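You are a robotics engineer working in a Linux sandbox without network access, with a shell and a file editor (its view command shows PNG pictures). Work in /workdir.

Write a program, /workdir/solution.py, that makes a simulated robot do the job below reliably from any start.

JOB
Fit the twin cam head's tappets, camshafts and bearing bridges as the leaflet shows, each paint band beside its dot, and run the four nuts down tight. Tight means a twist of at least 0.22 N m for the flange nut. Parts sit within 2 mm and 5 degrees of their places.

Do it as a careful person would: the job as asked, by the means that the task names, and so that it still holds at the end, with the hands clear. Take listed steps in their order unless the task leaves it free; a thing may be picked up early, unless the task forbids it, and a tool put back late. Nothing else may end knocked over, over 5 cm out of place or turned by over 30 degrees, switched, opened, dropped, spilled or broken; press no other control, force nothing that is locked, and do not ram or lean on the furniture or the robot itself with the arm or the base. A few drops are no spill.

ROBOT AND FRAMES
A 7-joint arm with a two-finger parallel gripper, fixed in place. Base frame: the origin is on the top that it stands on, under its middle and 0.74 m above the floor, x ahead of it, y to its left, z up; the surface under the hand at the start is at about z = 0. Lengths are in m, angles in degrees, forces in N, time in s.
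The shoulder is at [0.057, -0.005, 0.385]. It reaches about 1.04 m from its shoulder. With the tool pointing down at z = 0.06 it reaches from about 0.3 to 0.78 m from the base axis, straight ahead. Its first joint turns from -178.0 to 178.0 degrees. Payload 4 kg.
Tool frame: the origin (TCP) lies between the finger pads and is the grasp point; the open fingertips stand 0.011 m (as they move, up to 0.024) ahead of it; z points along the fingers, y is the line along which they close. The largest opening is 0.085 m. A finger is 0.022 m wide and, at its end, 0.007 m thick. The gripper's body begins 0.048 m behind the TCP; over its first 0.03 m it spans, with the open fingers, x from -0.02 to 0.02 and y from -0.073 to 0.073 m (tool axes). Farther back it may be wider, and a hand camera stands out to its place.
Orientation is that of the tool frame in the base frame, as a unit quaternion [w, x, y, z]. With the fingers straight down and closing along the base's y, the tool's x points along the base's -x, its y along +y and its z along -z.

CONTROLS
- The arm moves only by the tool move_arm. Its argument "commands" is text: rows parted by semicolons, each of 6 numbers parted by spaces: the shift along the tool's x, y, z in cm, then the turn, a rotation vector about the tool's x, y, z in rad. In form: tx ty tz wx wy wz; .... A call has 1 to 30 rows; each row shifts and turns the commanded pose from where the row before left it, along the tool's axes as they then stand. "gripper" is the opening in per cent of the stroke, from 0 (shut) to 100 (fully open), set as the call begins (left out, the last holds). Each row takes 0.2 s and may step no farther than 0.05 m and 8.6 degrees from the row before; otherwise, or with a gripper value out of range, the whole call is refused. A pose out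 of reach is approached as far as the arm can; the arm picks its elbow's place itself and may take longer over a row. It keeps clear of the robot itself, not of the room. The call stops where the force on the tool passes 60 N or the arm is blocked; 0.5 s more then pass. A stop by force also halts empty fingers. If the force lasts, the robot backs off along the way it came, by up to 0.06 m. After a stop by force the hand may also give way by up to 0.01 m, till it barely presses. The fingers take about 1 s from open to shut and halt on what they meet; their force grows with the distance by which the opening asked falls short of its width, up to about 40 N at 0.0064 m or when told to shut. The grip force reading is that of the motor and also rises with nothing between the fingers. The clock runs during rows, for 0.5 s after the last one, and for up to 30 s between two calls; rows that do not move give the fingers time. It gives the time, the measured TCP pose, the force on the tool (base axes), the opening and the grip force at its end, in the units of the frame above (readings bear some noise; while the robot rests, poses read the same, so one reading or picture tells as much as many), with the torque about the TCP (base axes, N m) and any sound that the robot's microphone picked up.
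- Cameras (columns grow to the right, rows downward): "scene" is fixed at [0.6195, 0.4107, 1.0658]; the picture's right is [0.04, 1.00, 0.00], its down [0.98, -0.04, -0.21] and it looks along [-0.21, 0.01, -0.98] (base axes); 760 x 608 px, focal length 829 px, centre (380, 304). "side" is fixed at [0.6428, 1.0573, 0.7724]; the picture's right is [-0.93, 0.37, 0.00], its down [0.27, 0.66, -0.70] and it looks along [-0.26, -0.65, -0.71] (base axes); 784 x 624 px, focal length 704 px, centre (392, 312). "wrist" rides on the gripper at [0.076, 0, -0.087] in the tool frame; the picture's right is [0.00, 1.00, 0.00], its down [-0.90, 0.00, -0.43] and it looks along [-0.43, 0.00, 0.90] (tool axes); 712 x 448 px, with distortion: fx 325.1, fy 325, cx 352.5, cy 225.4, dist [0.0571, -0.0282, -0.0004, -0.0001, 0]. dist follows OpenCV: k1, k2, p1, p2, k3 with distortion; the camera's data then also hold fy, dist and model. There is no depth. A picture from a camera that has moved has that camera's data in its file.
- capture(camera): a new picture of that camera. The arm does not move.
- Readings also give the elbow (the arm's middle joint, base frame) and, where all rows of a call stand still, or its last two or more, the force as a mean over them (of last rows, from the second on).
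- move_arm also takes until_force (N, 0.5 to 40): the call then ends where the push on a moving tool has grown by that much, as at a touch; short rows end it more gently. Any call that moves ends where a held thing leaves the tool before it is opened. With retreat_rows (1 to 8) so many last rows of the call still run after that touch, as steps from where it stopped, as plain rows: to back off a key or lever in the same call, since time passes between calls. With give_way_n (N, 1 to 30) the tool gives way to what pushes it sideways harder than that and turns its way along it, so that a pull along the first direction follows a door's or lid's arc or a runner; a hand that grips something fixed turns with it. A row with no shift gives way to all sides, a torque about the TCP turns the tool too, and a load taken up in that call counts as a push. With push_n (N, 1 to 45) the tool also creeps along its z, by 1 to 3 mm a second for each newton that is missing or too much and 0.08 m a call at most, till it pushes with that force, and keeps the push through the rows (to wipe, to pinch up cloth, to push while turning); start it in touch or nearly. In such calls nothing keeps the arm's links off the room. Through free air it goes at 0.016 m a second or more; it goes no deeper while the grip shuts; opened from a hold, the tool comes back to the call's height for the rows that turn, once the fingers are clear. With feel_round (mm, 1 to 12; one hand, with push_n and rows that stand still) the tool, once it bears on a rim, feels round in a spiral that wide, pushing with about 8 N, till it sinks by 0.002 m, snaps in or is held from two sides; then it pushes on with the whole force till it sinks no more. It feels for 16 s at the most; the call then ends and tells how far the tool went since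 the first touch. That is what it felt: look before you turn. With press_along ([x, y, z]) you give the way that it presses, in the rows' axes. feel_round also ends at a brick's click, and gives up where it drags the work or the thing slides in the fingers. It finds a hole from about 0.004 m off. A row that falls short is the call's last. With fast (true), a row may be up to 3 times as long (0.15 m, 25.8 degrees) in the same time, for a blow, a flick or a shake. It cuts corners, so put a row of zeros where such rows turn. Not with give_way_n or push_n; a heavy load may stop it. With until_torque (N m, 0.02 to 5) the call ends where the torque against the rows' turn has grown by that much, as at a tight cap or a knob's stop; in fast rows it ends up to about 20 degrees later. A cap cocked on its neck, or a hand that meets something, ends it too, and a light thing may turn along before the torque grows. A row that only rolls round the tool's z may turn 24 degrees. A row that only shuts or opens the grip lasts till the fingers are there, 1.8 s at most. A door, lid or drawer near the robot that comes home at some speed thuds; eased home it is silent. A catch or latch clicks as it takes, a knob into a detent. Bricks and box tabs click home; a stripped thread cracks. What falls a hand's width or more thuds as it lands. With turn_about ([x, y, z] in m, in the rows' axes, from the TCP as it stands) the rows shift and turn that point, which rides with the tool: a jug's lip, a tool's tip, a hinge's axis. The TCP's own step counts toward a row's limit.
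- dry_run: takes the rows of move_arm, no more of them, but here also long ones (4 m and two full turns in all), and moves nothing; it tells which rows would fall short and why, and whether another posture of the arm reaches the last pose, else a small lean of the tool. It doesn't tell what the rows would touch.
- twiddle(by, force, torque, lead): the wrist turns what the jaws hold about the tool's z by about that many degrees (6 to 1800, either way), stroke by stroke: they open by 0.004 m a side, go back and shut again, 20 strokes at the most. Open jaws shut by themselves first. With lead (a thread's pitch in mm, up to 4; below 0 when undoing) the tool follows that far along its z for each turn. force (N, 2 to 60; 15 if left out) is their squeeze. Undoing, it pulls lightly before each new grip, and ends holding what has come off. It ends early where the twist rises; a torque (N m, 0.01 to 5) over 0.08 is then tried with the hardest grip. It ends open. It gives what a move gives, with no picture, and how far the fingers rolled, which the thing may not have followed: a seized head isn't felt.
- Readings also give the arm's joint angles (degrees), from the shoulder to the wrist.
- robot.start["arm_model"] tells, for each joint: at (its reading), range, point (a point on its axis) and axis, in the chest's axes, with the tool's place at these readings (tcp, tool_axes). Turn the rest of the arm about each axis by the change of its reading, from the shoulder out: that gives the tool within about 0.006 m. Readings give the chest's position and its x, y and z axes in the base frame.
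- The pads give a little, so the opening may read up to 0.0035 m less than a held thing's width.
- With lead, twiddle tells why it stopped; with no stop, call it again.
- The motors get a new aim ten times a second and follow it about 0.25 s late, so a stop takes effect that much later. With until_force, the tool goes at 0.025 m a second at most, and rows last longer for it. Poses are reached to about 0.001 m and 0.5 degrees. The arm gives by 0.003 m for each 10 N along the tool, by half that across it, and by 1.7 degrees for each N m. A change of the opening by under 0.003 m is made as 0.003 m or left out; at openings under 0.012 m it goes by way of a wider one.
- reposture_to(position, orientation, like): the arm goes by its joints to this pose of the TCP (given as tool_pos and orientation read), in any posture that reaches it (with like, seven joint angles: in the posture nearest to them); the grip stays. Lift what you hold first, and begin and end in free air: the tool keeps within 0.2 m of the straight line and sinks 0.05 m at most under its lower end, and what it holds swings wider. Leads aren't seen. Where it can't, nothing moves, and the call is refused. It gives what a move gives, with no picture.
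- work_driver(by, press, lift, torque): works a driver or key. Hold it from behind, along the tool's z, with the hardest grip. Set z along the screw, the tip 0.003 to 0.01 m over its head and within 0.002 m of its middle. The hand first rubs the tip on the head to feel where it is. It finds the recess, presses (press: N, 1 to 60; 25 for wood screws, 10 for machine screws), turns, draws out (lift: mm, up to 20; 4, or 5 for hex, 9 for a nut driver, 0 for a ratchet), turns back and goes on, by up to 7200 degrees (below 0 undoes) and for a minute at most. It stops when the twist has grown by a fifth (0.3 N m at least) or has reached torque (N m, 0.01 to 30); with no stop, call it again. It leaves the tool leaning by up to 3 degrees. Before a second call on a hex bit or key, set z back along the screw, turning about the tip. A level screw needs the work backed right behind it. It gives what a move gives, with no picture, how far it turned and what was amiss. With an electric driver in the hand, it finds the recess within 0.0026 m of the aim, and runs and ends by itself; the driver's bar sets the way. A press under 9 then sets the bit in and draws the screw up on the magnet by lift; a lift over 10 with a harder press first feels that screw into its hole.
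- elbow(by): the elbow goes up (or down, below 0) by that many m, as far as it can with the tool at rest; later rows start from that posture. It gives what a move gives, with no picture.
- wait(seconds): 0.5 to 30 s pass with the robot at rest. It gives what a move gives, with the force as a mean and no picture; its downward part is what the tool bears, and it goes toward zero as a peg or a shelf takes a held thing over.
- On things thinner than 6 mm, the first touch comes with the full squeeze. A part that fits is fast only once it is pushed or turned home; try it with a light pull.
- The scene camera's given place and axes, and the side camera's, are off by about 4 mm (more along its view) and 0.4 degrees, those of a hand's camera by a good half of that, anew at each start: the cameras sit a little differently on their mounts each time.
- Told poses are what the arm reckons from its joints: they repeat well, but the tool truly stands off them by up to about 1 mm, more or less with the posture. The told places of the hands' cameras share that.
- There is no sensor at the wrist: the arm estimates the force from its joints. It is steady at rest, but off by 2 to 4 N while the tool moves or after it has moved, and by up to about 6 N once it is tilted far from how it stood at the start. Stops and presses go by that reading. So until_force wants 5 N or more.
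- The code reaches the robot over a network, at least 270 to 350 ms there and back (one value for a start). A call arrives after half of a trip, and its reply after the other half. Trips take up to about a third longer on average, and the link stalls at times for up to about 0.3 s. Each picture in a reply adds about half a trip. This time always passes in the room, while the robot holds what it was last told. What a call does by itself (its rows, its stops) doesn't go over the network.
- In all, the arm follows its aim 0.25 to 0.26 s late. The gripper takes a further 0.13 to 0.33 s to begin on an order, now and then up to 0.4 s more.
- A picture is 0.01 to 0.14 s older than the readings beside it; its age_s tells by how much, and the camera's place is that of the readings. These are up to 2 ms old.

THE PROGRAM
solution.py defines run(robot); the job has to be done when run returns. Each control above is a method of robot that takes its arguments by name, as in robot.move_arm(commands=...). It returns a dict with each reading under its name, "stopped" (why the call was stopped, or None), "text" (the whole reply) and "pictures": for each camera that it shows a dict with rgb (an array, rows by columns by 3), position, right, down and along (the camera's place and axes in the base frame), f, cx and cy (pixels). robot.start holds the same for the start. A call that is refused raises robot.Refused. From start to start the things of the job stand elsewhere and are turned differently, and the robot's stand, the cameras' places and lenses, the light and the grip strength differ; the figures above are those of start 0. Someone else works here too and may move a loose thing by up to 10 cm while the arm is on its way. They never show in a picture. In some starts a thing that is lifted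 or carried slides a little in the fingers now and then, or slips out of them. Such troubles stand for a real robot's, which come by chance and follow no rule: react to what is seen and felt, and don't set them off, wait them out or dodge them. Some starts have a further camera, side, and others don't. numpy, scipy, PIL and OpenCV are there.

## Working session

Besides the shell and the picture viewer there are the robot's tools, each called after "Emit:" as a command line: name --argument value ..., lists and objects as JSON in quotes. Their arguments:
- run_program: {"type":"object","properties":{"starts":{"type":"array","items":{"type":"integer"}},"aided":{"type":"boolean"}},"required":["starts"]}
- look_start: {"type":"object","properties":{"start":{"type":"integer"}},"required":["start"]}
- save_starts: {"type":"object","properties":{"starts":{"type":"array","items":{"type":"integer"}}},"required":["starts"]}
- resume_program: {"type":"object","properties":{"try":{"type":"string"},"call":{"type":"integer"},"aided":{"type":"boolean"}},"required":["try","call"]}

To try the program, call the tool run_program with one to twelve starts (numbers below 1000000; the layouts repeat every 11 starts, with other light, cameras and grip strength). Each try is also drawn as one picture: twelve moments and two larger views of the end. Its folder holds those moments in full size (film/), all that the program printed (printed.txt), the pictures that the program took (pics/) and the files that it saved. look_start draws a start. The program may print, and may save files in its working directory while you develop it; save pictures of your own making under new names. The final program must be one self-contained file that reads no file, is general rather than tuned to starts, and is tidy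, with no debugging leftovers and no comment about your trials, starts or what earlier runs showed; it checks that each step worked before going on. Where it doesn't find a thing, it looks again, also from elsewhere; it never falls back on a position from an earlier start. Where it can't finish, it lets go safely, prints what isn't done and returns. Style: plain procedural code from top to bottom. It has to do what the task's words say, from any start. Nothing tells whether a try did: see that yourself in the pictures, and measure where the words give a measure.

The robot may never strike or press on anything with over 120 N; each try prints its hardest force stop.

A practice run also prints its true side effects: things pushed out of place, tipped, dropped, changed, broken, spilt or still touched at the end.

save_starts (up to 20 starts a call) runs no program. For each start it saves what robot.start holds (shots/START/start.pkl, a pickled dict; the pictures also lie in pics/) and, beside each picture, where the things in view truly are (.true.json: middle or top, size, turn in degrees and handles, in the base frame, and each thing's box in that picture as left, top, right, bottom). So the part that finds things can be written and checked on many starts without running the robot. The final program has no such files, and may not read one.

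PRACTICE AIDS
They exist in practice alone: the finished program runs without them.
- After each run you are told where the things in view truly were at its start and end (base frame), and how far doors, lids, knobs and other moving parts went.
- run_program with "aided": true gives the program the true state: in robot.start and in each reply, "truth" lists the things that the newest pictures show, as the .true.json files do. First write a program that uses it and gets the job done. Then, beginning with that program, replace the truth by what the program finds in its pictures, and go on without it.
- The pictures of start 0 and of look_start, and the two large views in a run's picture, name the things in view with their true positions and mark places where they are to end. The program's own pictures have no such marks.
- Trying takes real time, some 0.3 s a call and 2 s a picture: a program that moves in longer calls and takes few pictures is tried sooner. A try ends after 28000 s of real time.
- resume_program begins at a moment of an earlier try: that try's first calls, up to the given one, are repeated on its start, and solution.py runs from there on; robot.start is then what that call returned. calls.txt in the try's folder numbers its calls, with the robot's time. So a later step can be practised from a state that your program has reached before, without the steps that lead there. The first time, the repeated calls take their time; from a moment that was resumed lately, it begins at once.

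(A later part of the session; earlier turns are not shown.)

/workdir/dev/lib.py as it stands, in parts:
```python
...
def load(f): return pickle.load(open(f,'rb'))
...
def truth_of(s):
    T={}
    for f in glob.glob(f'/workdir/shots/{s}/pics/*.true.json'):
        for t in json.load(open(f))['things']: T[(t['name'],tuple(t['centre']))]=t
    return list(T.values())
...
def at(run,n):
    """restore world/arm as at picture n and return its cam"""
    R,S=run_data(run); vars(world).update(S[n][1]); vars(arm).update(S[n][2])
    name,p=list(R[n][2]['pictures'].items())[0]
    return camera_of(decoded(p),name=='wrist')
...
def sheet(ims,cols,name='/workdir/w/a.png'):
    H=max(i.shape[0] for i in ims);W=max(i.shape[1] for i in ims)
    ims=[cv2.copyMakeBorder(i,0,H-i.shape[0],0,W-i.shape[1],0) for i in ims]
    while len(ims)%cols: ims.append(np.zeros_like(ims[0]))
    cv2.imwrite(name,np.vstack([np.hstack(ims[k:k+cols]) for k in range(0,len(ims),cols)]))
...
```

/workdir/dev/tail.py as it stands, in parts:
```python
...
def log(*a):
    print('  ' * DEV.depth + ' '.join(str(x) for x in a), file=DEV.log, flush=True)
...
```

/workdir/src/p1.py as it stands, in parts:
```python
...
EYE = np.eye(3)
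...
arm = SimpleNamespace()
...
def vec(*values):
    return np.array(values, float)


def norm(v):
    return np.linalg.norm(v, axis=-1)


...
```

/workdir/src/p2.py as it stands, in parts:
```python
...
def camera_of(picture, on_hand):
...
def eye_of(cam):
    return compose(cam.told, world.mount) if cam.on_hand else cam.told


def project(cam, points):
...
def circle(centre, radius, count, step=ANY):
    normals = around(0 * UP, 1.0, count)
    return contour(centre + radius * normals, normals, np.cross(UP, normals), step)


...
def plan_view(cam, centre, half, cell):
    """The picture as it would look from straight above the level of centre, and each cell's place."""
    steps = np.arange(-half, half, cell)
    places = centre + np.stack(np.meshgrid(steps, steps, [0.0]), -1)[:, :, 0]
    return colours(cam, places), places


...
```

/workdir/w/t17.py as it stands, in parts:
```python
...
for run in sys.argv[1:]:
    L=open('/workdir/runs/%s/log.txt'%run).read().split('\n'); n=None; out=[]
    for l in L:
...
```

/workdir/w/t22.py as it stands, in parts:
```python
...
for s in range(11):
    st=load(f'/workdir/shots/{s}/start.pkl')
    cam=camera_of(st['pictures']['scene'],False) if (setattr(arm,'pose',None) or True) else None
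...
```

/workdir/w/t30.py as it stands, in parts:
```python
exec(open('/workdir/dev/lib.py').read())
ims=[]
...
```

```bash
cd /workdir && for s in 0 1 2 3 4 5 6 7 8 9; do echo == $s; grep -E "^(DROP|VIEWS)" runs/018_start$s/log.txt | sed -e "s/'name': //; s/'size'/sz/; s/np.float64//g" | cut -c1-330; done
```

```text
== 0
DROP inlet tappet from [326.3 311.7 170. ] truth [{'inlet tappet', 'centre': [1.425, 0.71, -0.726], sz: [0.028, 0.028, 0.024], 'yaw': -21.0, 'tilt': 90, 'foot_top_z': [-0.744, -0.708]}]
VIEWS inlet tappet [(1.425), (0.71), (-0.726)] [31, 33, 35]
DROP nut from [394.5 231.9 170. ] truth []
DROP exhaust tappet from [348.  301.8 170. ] truth [{'exhaust tappet', 'centre': [0.167, 0.226, 0.012], sz: [0.024, 0.024, 0.024], 'yaw': 119.0, 'tilt': 180, 'foot_top_z': [0.0, 0.024]}]
VIEWS exhaust tappet [(0.167), (0.226), (0.012)] [67, 69, 71]
DROP nut from [346.2 266.1 170. ] truth [{'flange nut', 'centre': [0.289, 0.271, 0.004], sz: [0.017, 0.017, 0.008], 'yaw': 123.0, 'tilt': 180, 'foot_top_z': [0.0, 0.008]}]
VIEWS nut [(0.289), (0.271), (0.004)] [88, 90, 92]
DROP inlet camshaft from [399.2 430.3 170. ] truth [{'inlet camshaft', 'centre': [0.384, 0.441, 0.066], sz: [0.239, 0.047, 0.047], 'yaw': 94.0, 'tilt': 61, 'foot_top_z': [-0.009, 0.141]}]
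VIEWS inlet camshaft [(0.384), (0.441), (0.066)] [110, 112, 114, 116]
== 1
DROP inlet tappet from [370.7 254.4 170. ] truth [{'inlet tappet', 'centre': [0.411, 0.269, 0.014], sz: [0.028, 0.028, 0.024], 'yaw': 119.0, 'tilt': 90, 'foot_top_z': [0.0, 0.029]}]
VIEWS inlet tappet [(0.411), (0.269), (0.014)] [31, 33, 35, 37]
DROP nut from [432.4 246.8 170. ] truth []
DROP exhaust tappet from [394.9 261.  170. ] truth [{'exhaust tappet', 'centre': [0.392, 0.252, 0.012], sz: [0.024, 0.024, 0.024], 'yaw': 10.0, 'tilt': 90, 'foot_top_z': [-0.002, 0.026]}]
VIEWS exhaust tappet [(0.392), (0.252), (0.012)] [70, 72, 74, 76]
DROP nut from [466.3 323.5 170. ] truth [{'flange nut', 'centre': [0.423, 0.242, 0.008], sz: [0.017, 0.017, 0.008], 'yaw': -14.0, 'tilt': 94, 'foot_top_z': [-0.004, 0.019]}]
VIEWS nut [(0.423), (0.242), (0.008)] [94, 96, 98, 100]
DROP exhaust camshaft from [377.5 591.8 170. ] truth [{'exhaust camshaft', 'centre': [0.378, 0.592, 0.051], sz: [0.239, 0.047, 0.047], 'yaw': 84.0, 'tilt': 16, 'foot_top_z': [0.0, 0.101]}]
VIEWS exhaust camshaft [(0.378), (0.592), (0.051)] [119, 121, 123, 125]
== 2
DROP inlet tappet from [430.7 267.8 170. ] truth [{'inlet tappet', 'centre': [0.618, 0.236, 0.022], sz: [0.028, 0.028, 0.024], 'yaw': -57.0, 'tilt': 147, 'foot_top_z': [0.002, 0.043]}]
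VIEWS inlet tappet [(0.618), (0.236), (0.022)] [31, 33, 35, 37]
DROP nut from [487.5 343.4 170. ] truth []
DROP exhaust tappet from [485.2 314.8 170. ] truth [{'exhaust tappet', 'centre': [0.645, 0.368, 0.017], sz: [0.024, 0.024, 0.024], 'yaw': -137.0, 'tilt': 90, 'foot_top_z': [0.003, 0.031]}]
VIEWS exhaust tappet [(0.645), (0.368), (0.017)] [70, 72, 74, 76]
DROP nut from [486.3 344.1 170. ] truth [{'flange nut', 'centre': [0.477, 0.276, 0.004], sz: [0.017, 0.017, 0.008], 'yaw': 40.0, 'tilt': 180, 'foot_top_z': [0.0, 0.008]}]
VIEWS nut [(0.477), (0.276), (0.004)] [94, 96, 98]
DROP exhaust camshaft from [134.5 326.4 170. ] truth [{'exhaust camshaft', 'centre': [0.138, 0.318, 0.06], sz: [0.239, 0.047, 0.047], 'yaw': 172.0, 'tilt': 17, 'foot_top_z': [0.002, 0.117]}]
VIEWS exhaust camshaft [(0.138), (0.318), (0.06)] [116, 118, 120, 122]
== 3
DROP inlet tappet from [319.1 160.9 170. ] truth [{'inlet tappet', 'centre': [0.293, 0.131, 0.019], sz: [0.028, 0.028, 0.024], 'yaw': 169.0, 'tilt': 90, 'foot_top_z': [0.001, 0.037]}]
VIEWS inlet tappet [(0.293), (0.131), (0.019)] [31, 33, 35, 37]
DROP nut from [416. 133. 170.] truth []
DROP exhaust tappet from [385.2 228.4 170. ] truth [{'exhaust tappet', 'centre': [0.353, 0.165, 0.012], sz: [0.024, 0.024, 0.024], 'yaw': -124.0, 'tilt': 90, 'foot_top_z': [-0.005, 0.029]}]
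VIEWS exhaust tappet [(0.353), (0.165), (0.012)] [70, 72, 74]
DROP nut from [412.1 141.8 170. ] truth [{'flange nut', 'centre': [0.426, 0.18, 0.004], sz: [0.017, 0.017, 0.008], 'yaw': 84.0, 'tilt': 0, 'foot_top_z': [0.0, 0.008]}]
VIEWS nut [(0.426), (0.18), (0.004)] [91, 93, 95]
DROP exhaust camshaft from [380.6 463.4 170. ] truth [{'exhaust camshaft', 'centre': [0.385, 0.463, 0.08], sz: [0.239, 0.047, 0.047], 'yaw': 95.0, 'tilt': 47, 'foot_top_z': [0.018, 0.142]}]
VIEWS exhaust camshaft [(0.385), (0.463), (0.08)] [113, 115, 117]
== 4
DROP inlet tappet from [401.1 381.8 170. ] truth [{'inlet tappet', 'centre': [0.384, 0.336, 0.074], sz: [0.028, 0.028, 0.024], 'yaw': -180.0, 'tilt': 0, 'foot_top_z': [0.062, 0.086]}]
VIEWS inlet tappet [(0.384), (0.336), (0.074)] [31, 33, 35, 37]
DROP nut from [375.5 424.6 170. ] truth []
DROP exhaust tappet from [494.1 352.1 170. ] truth [{'exhaust tappet', 'centre': [0.436, 0.376, 0.012], sz: [0.024, 0.024, 0.024], 'yaw': 106.0, 'tilt': 90, 'foot_top_z': [-0.005, 0.029]}]
VIEWS exhaust tappet [(0.436), (0.376), (0.012)] [70, 72, 74, 76]
DROP nut from [380.5 426.  170. ] truth [{'flange nut', 'centre': [0.38, 0.398, 0.05], sz: [0.017, 0.017, 0.008], 'yaw': -133.0, 'tilt': 0, 'foot_top_z': [0.046, 0.054]}]
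VIEWS nut [(0.38), (0.398), (0.05)] [94, 96, 98]
DROP exhaust camshaft from [ 52. 334. 170.] truth [{'exhaust camshaft', 'centre': [0.054, 0.342, 0.032], sz: [0.239, 0.047, 0.047], 'yaw': -172.0, 'tilt': 32, 'foot_top_z': [-0.002, 0.066]}]
VIEWS exhaust camshaft [(0.054), (0.342), (0.032)] [116, 118, 120, 122]
== 5
DROP inlet tappet from [326.7 106.6 170. ] truth [{'inlet tappet', 'centre': [0.318, 0.105, 0.017], sz: [0.028, 0.028, 0.024], 'yaw': 98.0, 'tilt': 0, 'foot_top_z': [0.005, 0.029]}]
VIEWS inlet tappet [(0.318), (0.105), (0.017)] [31, 33, 35, 37]
DROP nut from [438.6 177.  170. ] truth []
DROP exhaust tappet from [392.2 165.2 170. ] truth [{'exhaust tappet', 'centre': [0.333, 0.181, 0.012], sz: [0.024, 0.024, 0.024], 'yaw': 14.0, 'tilt': 90, 'foot_top_z': [-0.004, 0.028]}]
VIEWS exhaust tappet [(0.333), (0.181), (0.012)] [70, 72, 74, 76]
DROP nut from [440.4 129.2 170. ] truth [{'flange nut', 'centre': [0.451, 0.111, 0.007], sz: [0.017, 0.017, 0.008], 'yaw': 105.0, 'tilt': 98, 'foot_top_z': [-0.004, 0.019]}]
VIEWS nut [(0.451), (0.111), (0.007)] [94, 96, 98, 100]
DROP exhaust camshaft from [371.6 491.5 170. ] truth [{'exhaust camshaft', 'centre': [0.377, 0.495, 0.028], sz: [0.239, 0.047, 0.047], 'yaw': 95.0, 'tilt': 35, 'foot_top_z': [-0.021, 0.077]}]
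VIEWS exhaust camshaft [(0.377), (0.495), (0.028)] [119, 121, 123, 125]
== 6
DROP inlet tappet from [534.7 323.3 170. ] truth [{'inlet tappet', 'centre': [0.587, 0.275, 0.019], sz: [0.028, 0.028, 0.024], 'yaw': 120.0, 'tilt': 90, 'foot_top_z': [-0.001, 0.038]}]
VIEWS inlet tappet [(0.587), (0.275), (0.019)] [31, 33, 35, 37]
DROP nut from [518.8 413.2 170. ] truth []
DROP exhaust tappet from [520.  379.2 170. ] truth [{'exhaust tappet', 'centre': [0.493, 0.376, 0.012], sz: [0.024, 0.024, 0.024], 'yaw': -82.0, 'tilt': 90, 'foot_top_z': [-0.003, 0.027]}]
VIEWS exhaust tappet [(0.493), (0.376), (0.012)] [70, 72, 74, 76]
DROP nut from [570.8 421.  170. ] truth [{'flange nut', 'centre': [0.517, 0.37, 0.007], sz: [0.017, 0.017, 0.008], 'yaw': 131.0, 'tilt': 103, 'foot_top_z': [-0.005, 0.02]}]
VIEWS nut [(0.517), (0.37), (0.007)] [94, 96, 98]
DROP bridge from [158.5 430.7 170. ] truth [{'bearing bridge', 'centre': [0.145, 0.437, 0.019], sz: [0.016, 0.112, 0.018], 'yaw': 82.0, 'tilt': 12, 'foot_top_z': [0.005, 0.032]}]
VIEWS bridge [(0.145), (0.437), (0.019)] [115, 117, 119, 121]
DROP inlet camshaft from [ 87.9 338.9 170. ] truth [{'inlet camshaft', 'centre': [0.099, 0.334, 0.033], sz: [0.239, 0.047, 0.047], 'yaw': 171.0, 'tilt': 80, 'foot_top_z': [-0.015, 0.081]}]
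VIEWS inlet camshaft [(0.099), (0.334), (0.033)] [139, 141, 143, 145]
== 7
DROP inlet tappet from [448.  316.2 170. ] truth [{'inlet tappet', 'centre': [0.429, 0.323, 0.014], sz: [0.028, 0.028, 0.024], 'yaw': -128.0, 'tilt': 90, 'foot_top_z': [-0.003, 0.031]}]
VIEWS inlet tappet [(0.429), (0.323), (0.014)] [31, 33, 35, 37]
DROP nut from [414.  406.6 170. ] truth []
DROP exhaust tappet from [355.4 374.8 170. ] truth [{'exhaust tappet', 'centre': [0.382, 0.39, 0.012], sz: [0.024, 0.024, 0.024], 'yaw': -41.0, 'tilt': 90, 'foot_top_z': [-0.005, 0.029]}]
VIEWS exhaust tappet [(0.382), (0.39), (0.012)] [70, 72, 74, 76]
DROP nut from [460.3 398.5 170. ] truth [{'flange nut', 'centre': [0.528, 0.364, 0.009], sz: [0.017, 0.017, 0.008], 'yaw': 51.0, 'tilt': 180, 'foot_top_z': [0.005, 0.013]}]
VIEWS nut [(0.528), (0.364), (0.009)] [94, 96, 98, 100]
DROP inlet camshaft from [141.2 290.3 170. ] truth [{'inlet camshaft', 'centre': [0.125, 0.275, 0.058], sz: [0.239, 0.047, 0.047], 'yaw': 180.0, 'tilt': 139, 'foot_top_z': [-0.004, 0.12]}]
VIEWS inlet camshaft [(0.125), (0.275), (0.058)] [121, 123, 125, 127]
== 8
DROP inlet tappet from [463.9 255.1 170. ] truth [{'inlet tappet', 'centre': [0.501, 0.302, 0.019], sz: [0.028, 0.028, 0.024], 'yaw': 19.0, 'tilt': 90, 'foot_top_z': [0.004, 0.034]}]
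VIEWS inlet tappet [(0.501), (0.302), (0.019)] [31, 33, 35, 37]
DROP nut from [323.9 248.  170. ] truth []
DROP exhaust tappet from [433.6 284.5 170. ] truth [{'exhaust tappet', 'centre': [0.329, 0.302, 0.012], sz: [0.024, 0.024, 0.024], 'yaw': 169.0, 'tilt': 0, 'foot_top_z': [0.0, 0.024]}]
VIEWS exhaust tappet [(0.329), (0.302), (0.012)] [70, 72, 74]
DROP nut from [353.3 261.3 170. ] truth [{'flange nut', 'centre': [0.316, 0.253, 0.004], sz: [0.017, 0.017, 0.008], 'yaw': -91.0, 'tilt': 180, 'foot_top_z': [0.0, 0.008]}]
VIEWS nut [(0.316), (0.253), (0.004)] [91, 93, 95, 97]
DROP inlet camshaft from [112.5 300.4 170. ] truth [{'inlet camshaft', 'centre': [0.112, 0.279, 0.061], sz: [0.239, 0.047, 0.047], 'yaw': -176.0, 'tilt': 38, 'foot_top_z': [0.003, 0.118]}]
VIEWS inlet camshaft [(0.112), (0.279), (0.061)] [294, 296, 298, 300]
== 9
DROP inlet tappet from [470.5 -68.8 170. ] truth [{'inlet tappet', 'centre': [0.501, -0.182, 0.012], sz: [0.028, 0.028, 0.024], 'yaw': -99.0, 'tilt': 180, 'foot_top_z': [0.0, 0.024]}]
VIEWS inlet tappet [(0.501), (-0.182), (0.012)] [31, 33, 35, 37]
DROP nut from [420.3 -65.2 170. ] truth []
DROP exhaust tappet from [488.1 -87.1 170. ] truth [{'exhaust tappet', 'centre': [0.535, -0.176, 0.012], sz: [0.024, 0.024, 0.024], 'yaw': 167.0, 'tilt': 90, 'foot_top_z': [-0.005, 0.029]}]
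VIEWS exhaust tappet [(0.535), (-0.176), (0.012)] [70, 72, 74, 76]
DROP nut from [ 550.4 -111.4  170. ] truth [{'flange nut', 'centre': [0.496, -0.073, 0.004], sz: [0.017, 0.017, 0.008], 'yaw': 101.0, 'tilt': 0, 'foot_top_z': [0.0, 0.008]}]
VIEWS nut [(0.496), (-0.073), (0.004)] [94, 96, 98]
```

View /workdir/start0/pics/000_scene.png

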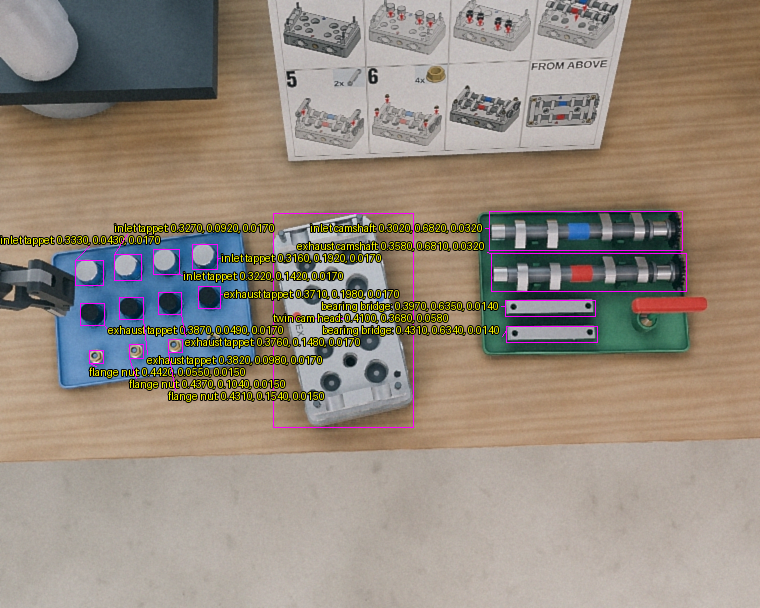

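```bash
cd /workdir && cat > w/drops.py <<'E'
exec(open('/workdir/dev/lib.py').read())
import re,ast
def drops():
    out=[]
    for s in range(10):
        run='018_start%d'%s; last=None
        for l in open('/workdir/runs/%s/log.txt'%run):
            if l.startswith('DROP'):
                last=ast.literal_eval(l.split('truth',1)[1].strip())
            if l.startswith('VIEWS'):
                kind=re.match(r'VIEWS (.*?) \[',l).group(1); pics=ast.literal_eval(l[l.rindex('['):].strip())
                out.append(SimpleNamespace(run=run,kind=kind,t=last[0],c=vec(*last[0]['centre']),pics=pics))
    return out
def crop(cam,c,half,size):
    u,v=project(cam,c); s=half*cam.focus[0]/norm(eye_of(cam)[0]-c)
    M=np.array([[size/2/s,0,size/2-u*size/2/s],[0,size/2/s,size/2-v*size/2/s]])
    return cv2.warpAffine(np.nan_to_num(cam.image,nan=128).clip(0,255).astype(np.uint8)[:,:,::-1],M,(size,size),flags=cv2.INTER_CUBIC)
E
cat > w/t40.py <<'E'
exec(open('/workdir/w/drops.py').read())
import sys
ims=[]
for d in drops():
    if sys.argv[1] in d.kind and d.c[2]>0:
        for n in (d.pics+d.pics[-1:])[:4]:
            im=crop(at(d.run,n),d.c,float(sys.argv[2]),int(sys.argv[3])); cv2.putText(im,'%s #%d t%d'%(d.run[9:],n,d.t['tilt']),(3,14),0,.45,(0,255,255),1); ims.append(im)
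sheet(ims,int(sys.argv[4]))
E
python3 w/t40.py tappet 0.035 190 8
```

```text
(no output)
```

View /workdir/w/a.png

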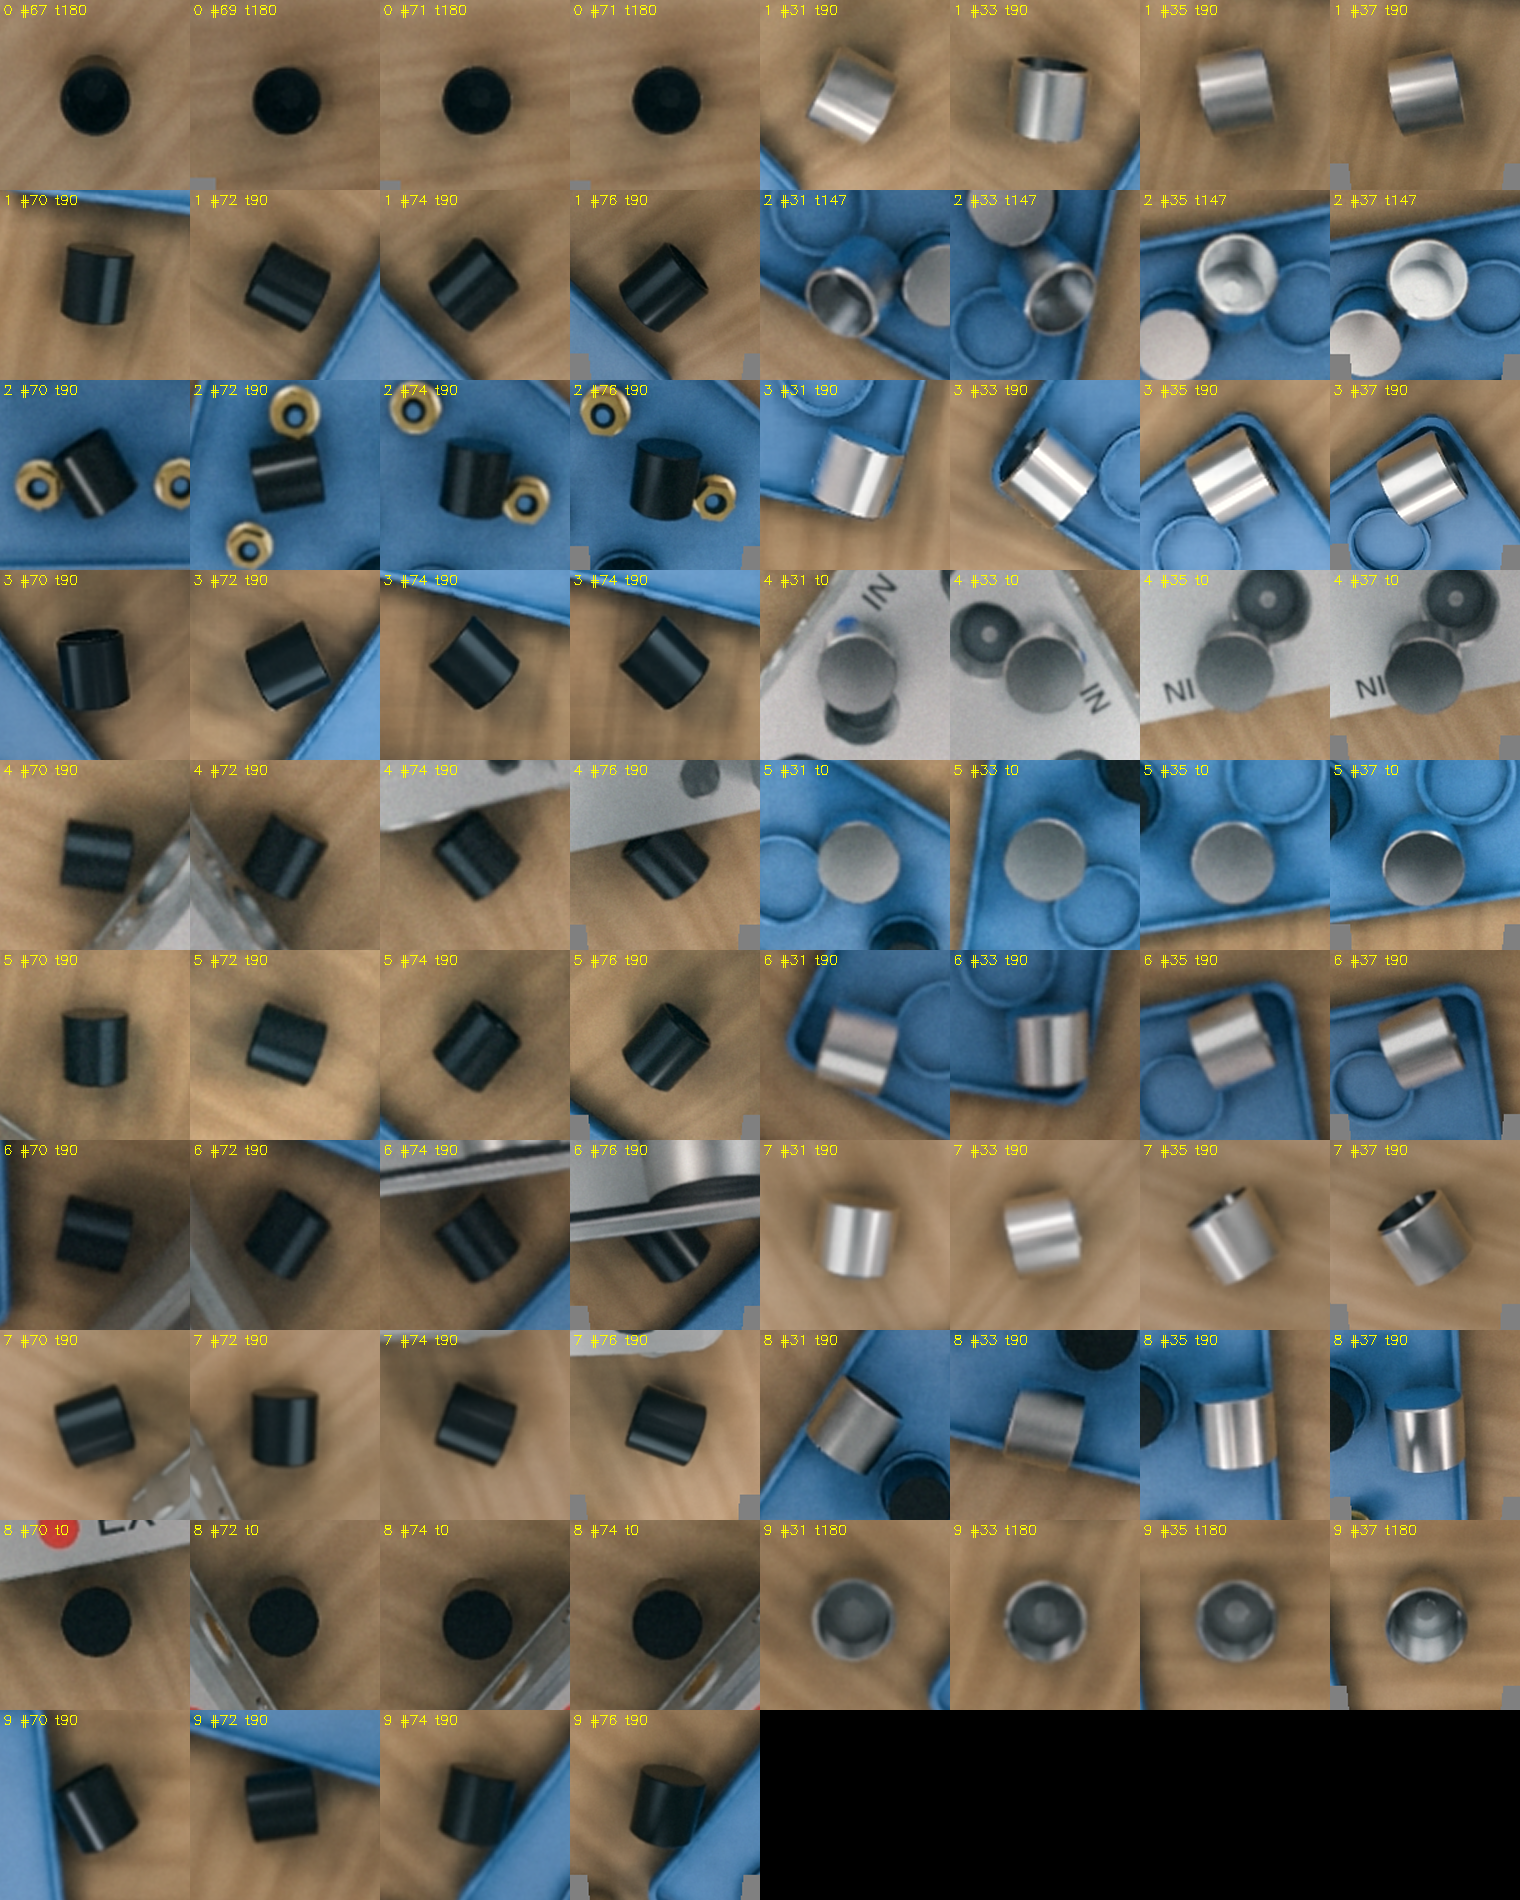

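```bash
cd /workdir && python3 w/t40.py nut 0.022 190 8 && cp w/a.png w/b.png && python3 w/t40.py cam 0.15 380 4 && python3 - <<'E'
import cv2
im=cv2.imread('/workdir/w/a.png'); import numpy as np
t=[im[380*i:380*i+380,0:380] for i in range(9)]+[im[380*i:380*i+380,760:1140] for i in (0,1,2)]
cv2.imwrite('/workdir/w/c.png',np.vstack([np.hstack(t[k:k+4]) for k in (0,4,8)]))
E
```

```text
(no output)
```

View /workdir/w/b.png

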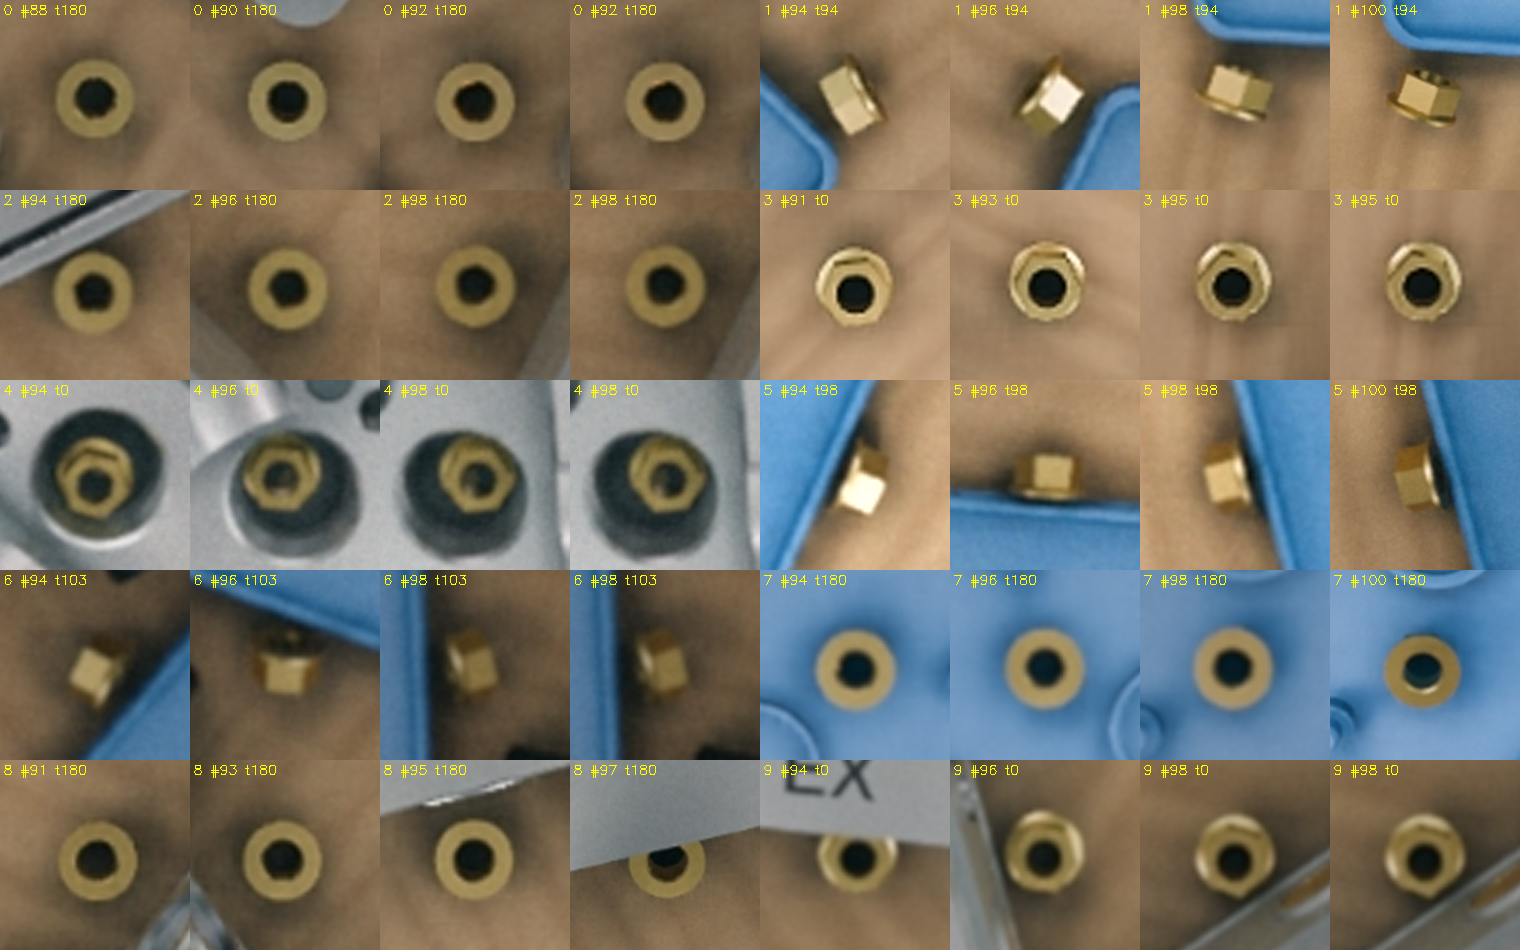

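View /workdir/w/c.png

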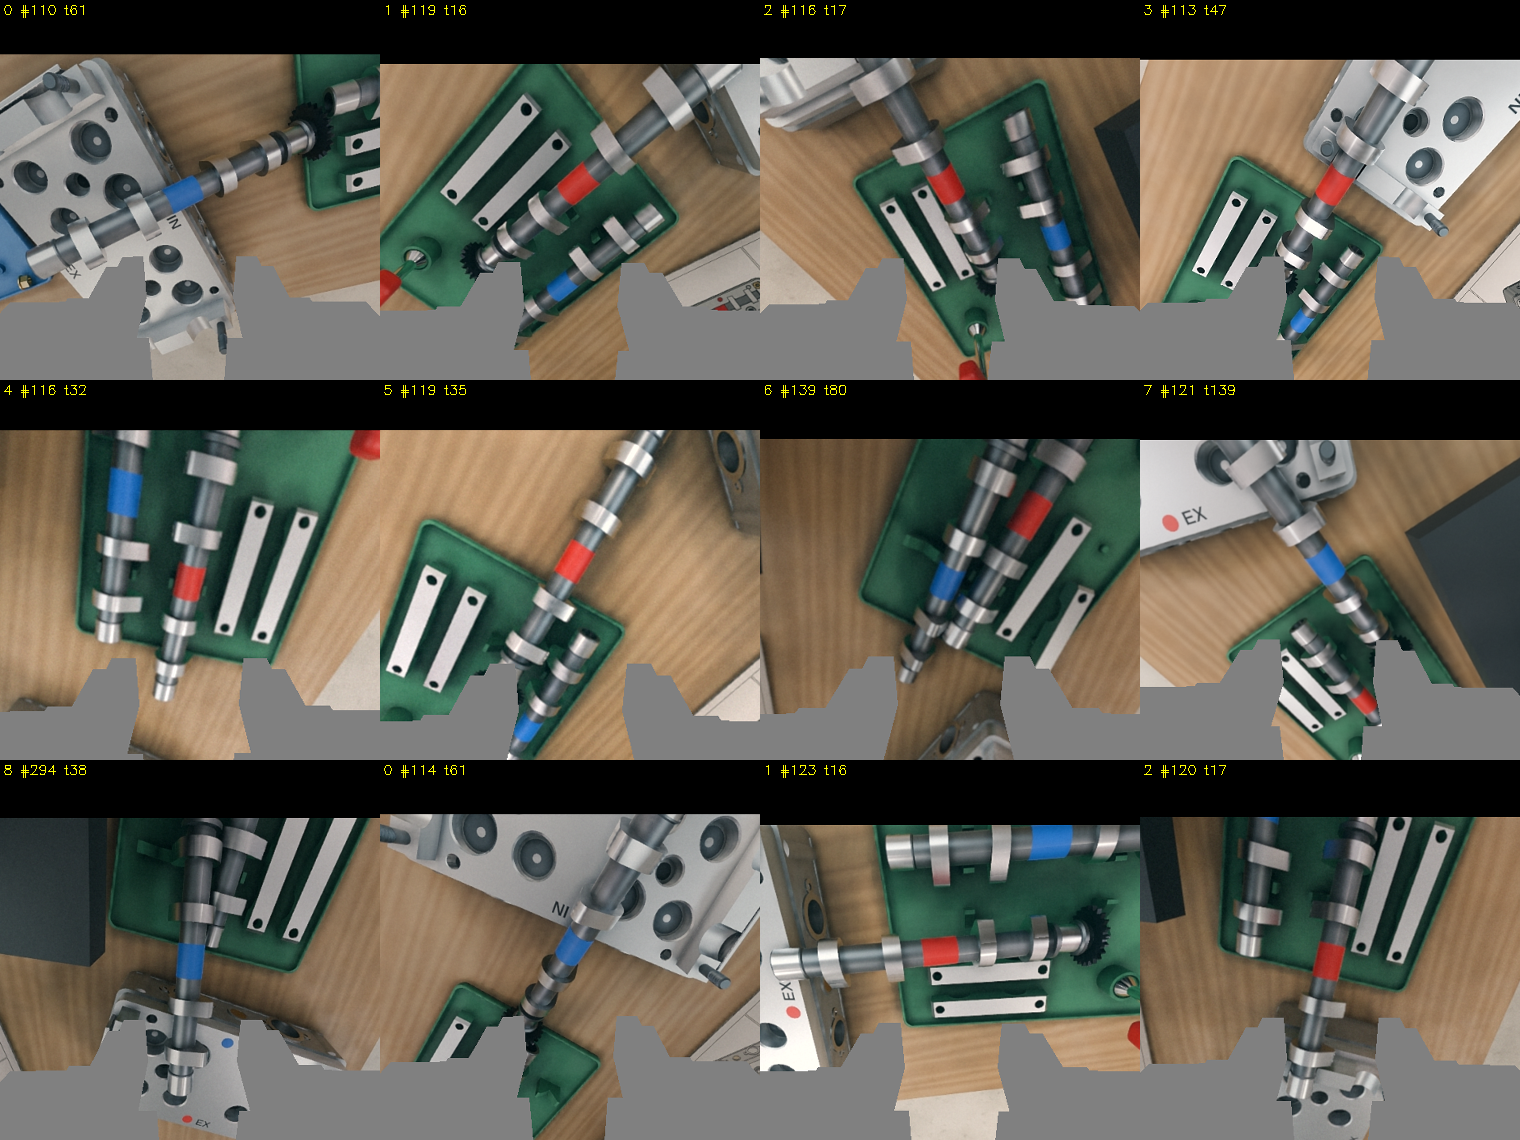

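```bash
cd /workdir && cat > w/t41.py <<'E'
exec(open('/workdir/dev/lib.py').read())
ims=[]
for s in range(11):
    st=load(f'/workdir/shots/{s}/start.pkl'); arm.pose=(vec(0,0,0),EYE)
    cam=camera_of(st['pictures']['scene'],False)
    flat,places=plan_view(cam,vec(0.3,0.2,0),0.7,0.0036)
    im=np.nan_to_num(flat).clip(0,255).astype(np.uint8)[:,:,::-1].copy()
    o=((-places[0,0,:2])/0.0036).astype(int)
    for r in (0.3,0.5,0.7): cv2.circle(im,tuple(map(int,o)),int(r/0.0036),(0,255,255),1)
    im=im[::-1].copy(); cv2.putText(im,str(s),(4,16),0,.6,(0,255,255),2); ims.append(im)
sheet(ims,4)
for t in truth_of(0): print(t['name'],t['centre'],t['size'])
E
python3 w/t41.py | sort | awk '!s[$1$2]++'
```

```text
bearing bridge [0.397, 0.635, 0.014] [0.016, 0.112, 0.018]
exhaust camshaft [0.358, 0.681, 0.032] [0.239, 0.047, 0.047]
exhaust tappet [0.371, 0.198, 0.017] [0.024, 0.024, 0.024]
flange nut [0.431, 0.154, 0.015] [0.017, 0.017, 0.008]
inlet camshaft [0.302, 0.682, 0.032] [0.239, 0.047, 0.047]
inlet tappet [0.316, 0.192, 0.017] [0.028, 0.028, 0.024]
twin cam head [0.41, 0.368, 0.058] [0.24, 0.13, 0.115]
```

View /workdir/w/a.png

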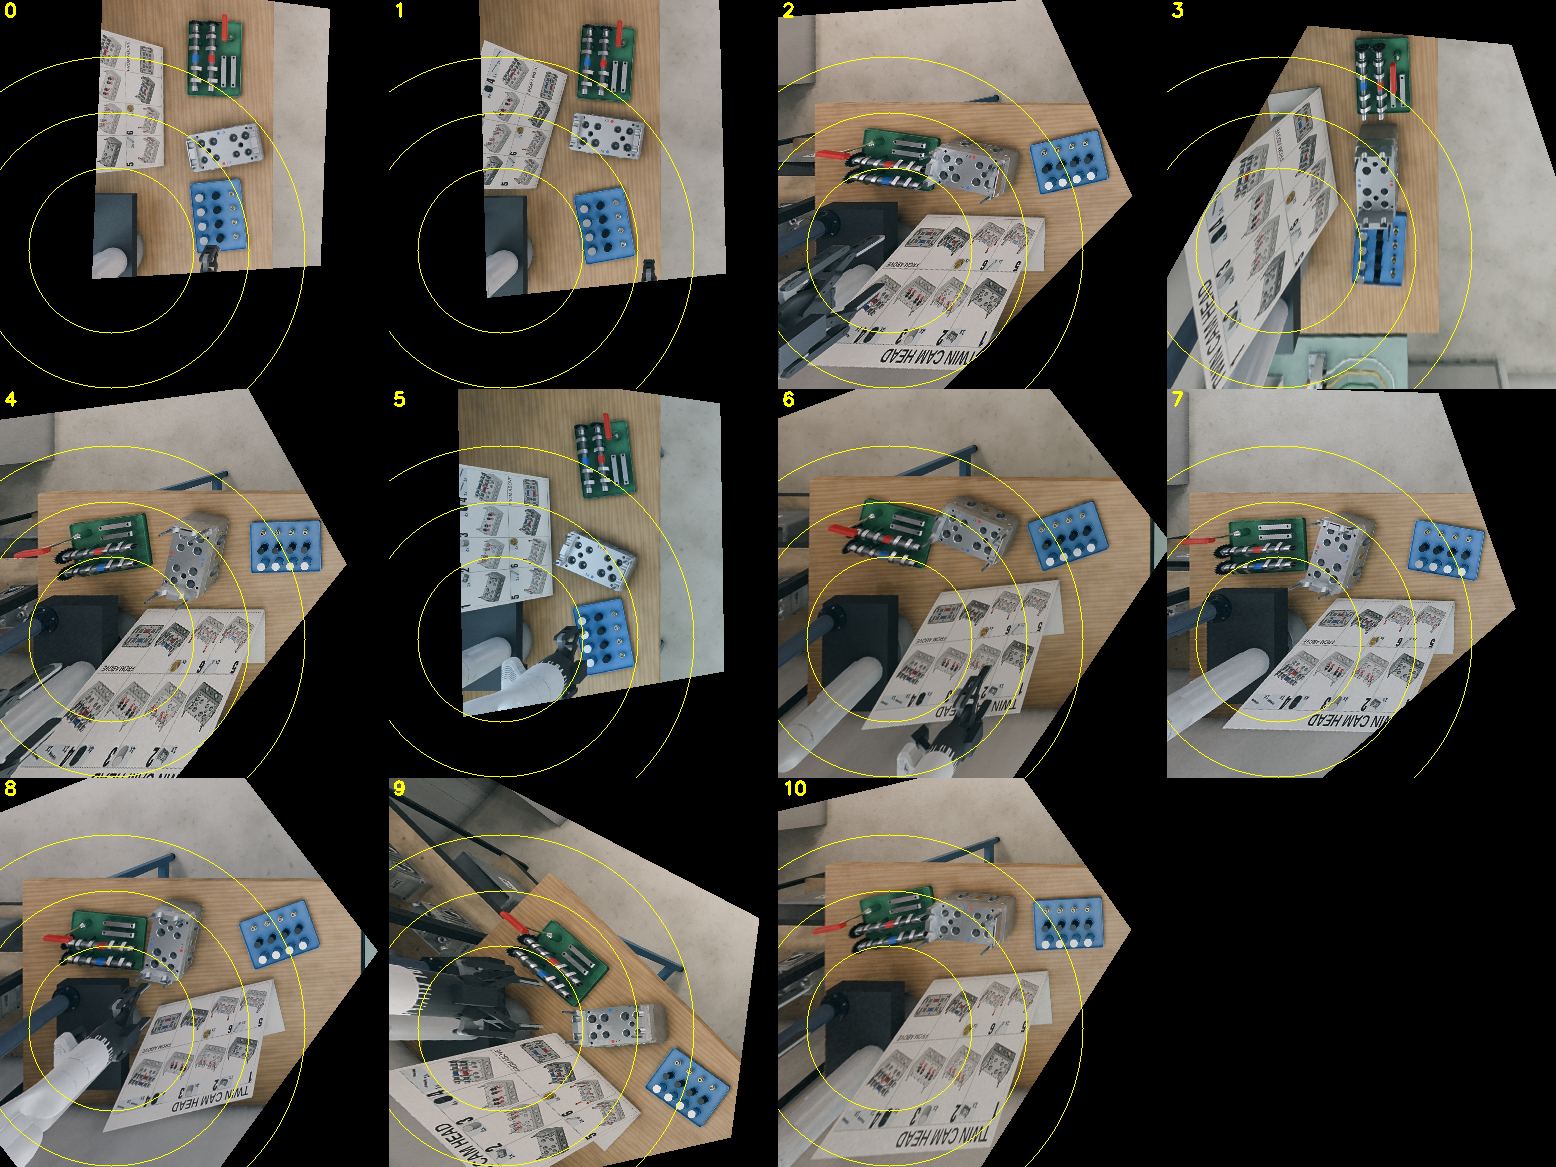

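```bash
cd /workdir && cat > w/t42.py <<'E'
exec(open('/workdir/w/drops.py').read())
ims=[]
for d in drops():
    if d.kind=='exhaust tappet':
        for n in (d.pics+d.pics[-1:])[:4]:
            cam=at(d.run,n); cam.image=255*(np.clip(cam.image,0,None)/90).clip(0,1)**0.8
            im=crop(cam,d.c,0.024,190); cv2.putText(im,'%s #%d t%d'%(d.run[9:],n,d.t['tilt']),(3,14),0,.45,(0,0,255),1); ims.append(im)
sheet(ims,8)
E
python3 w/t42.py
```

```text
(no output)
```

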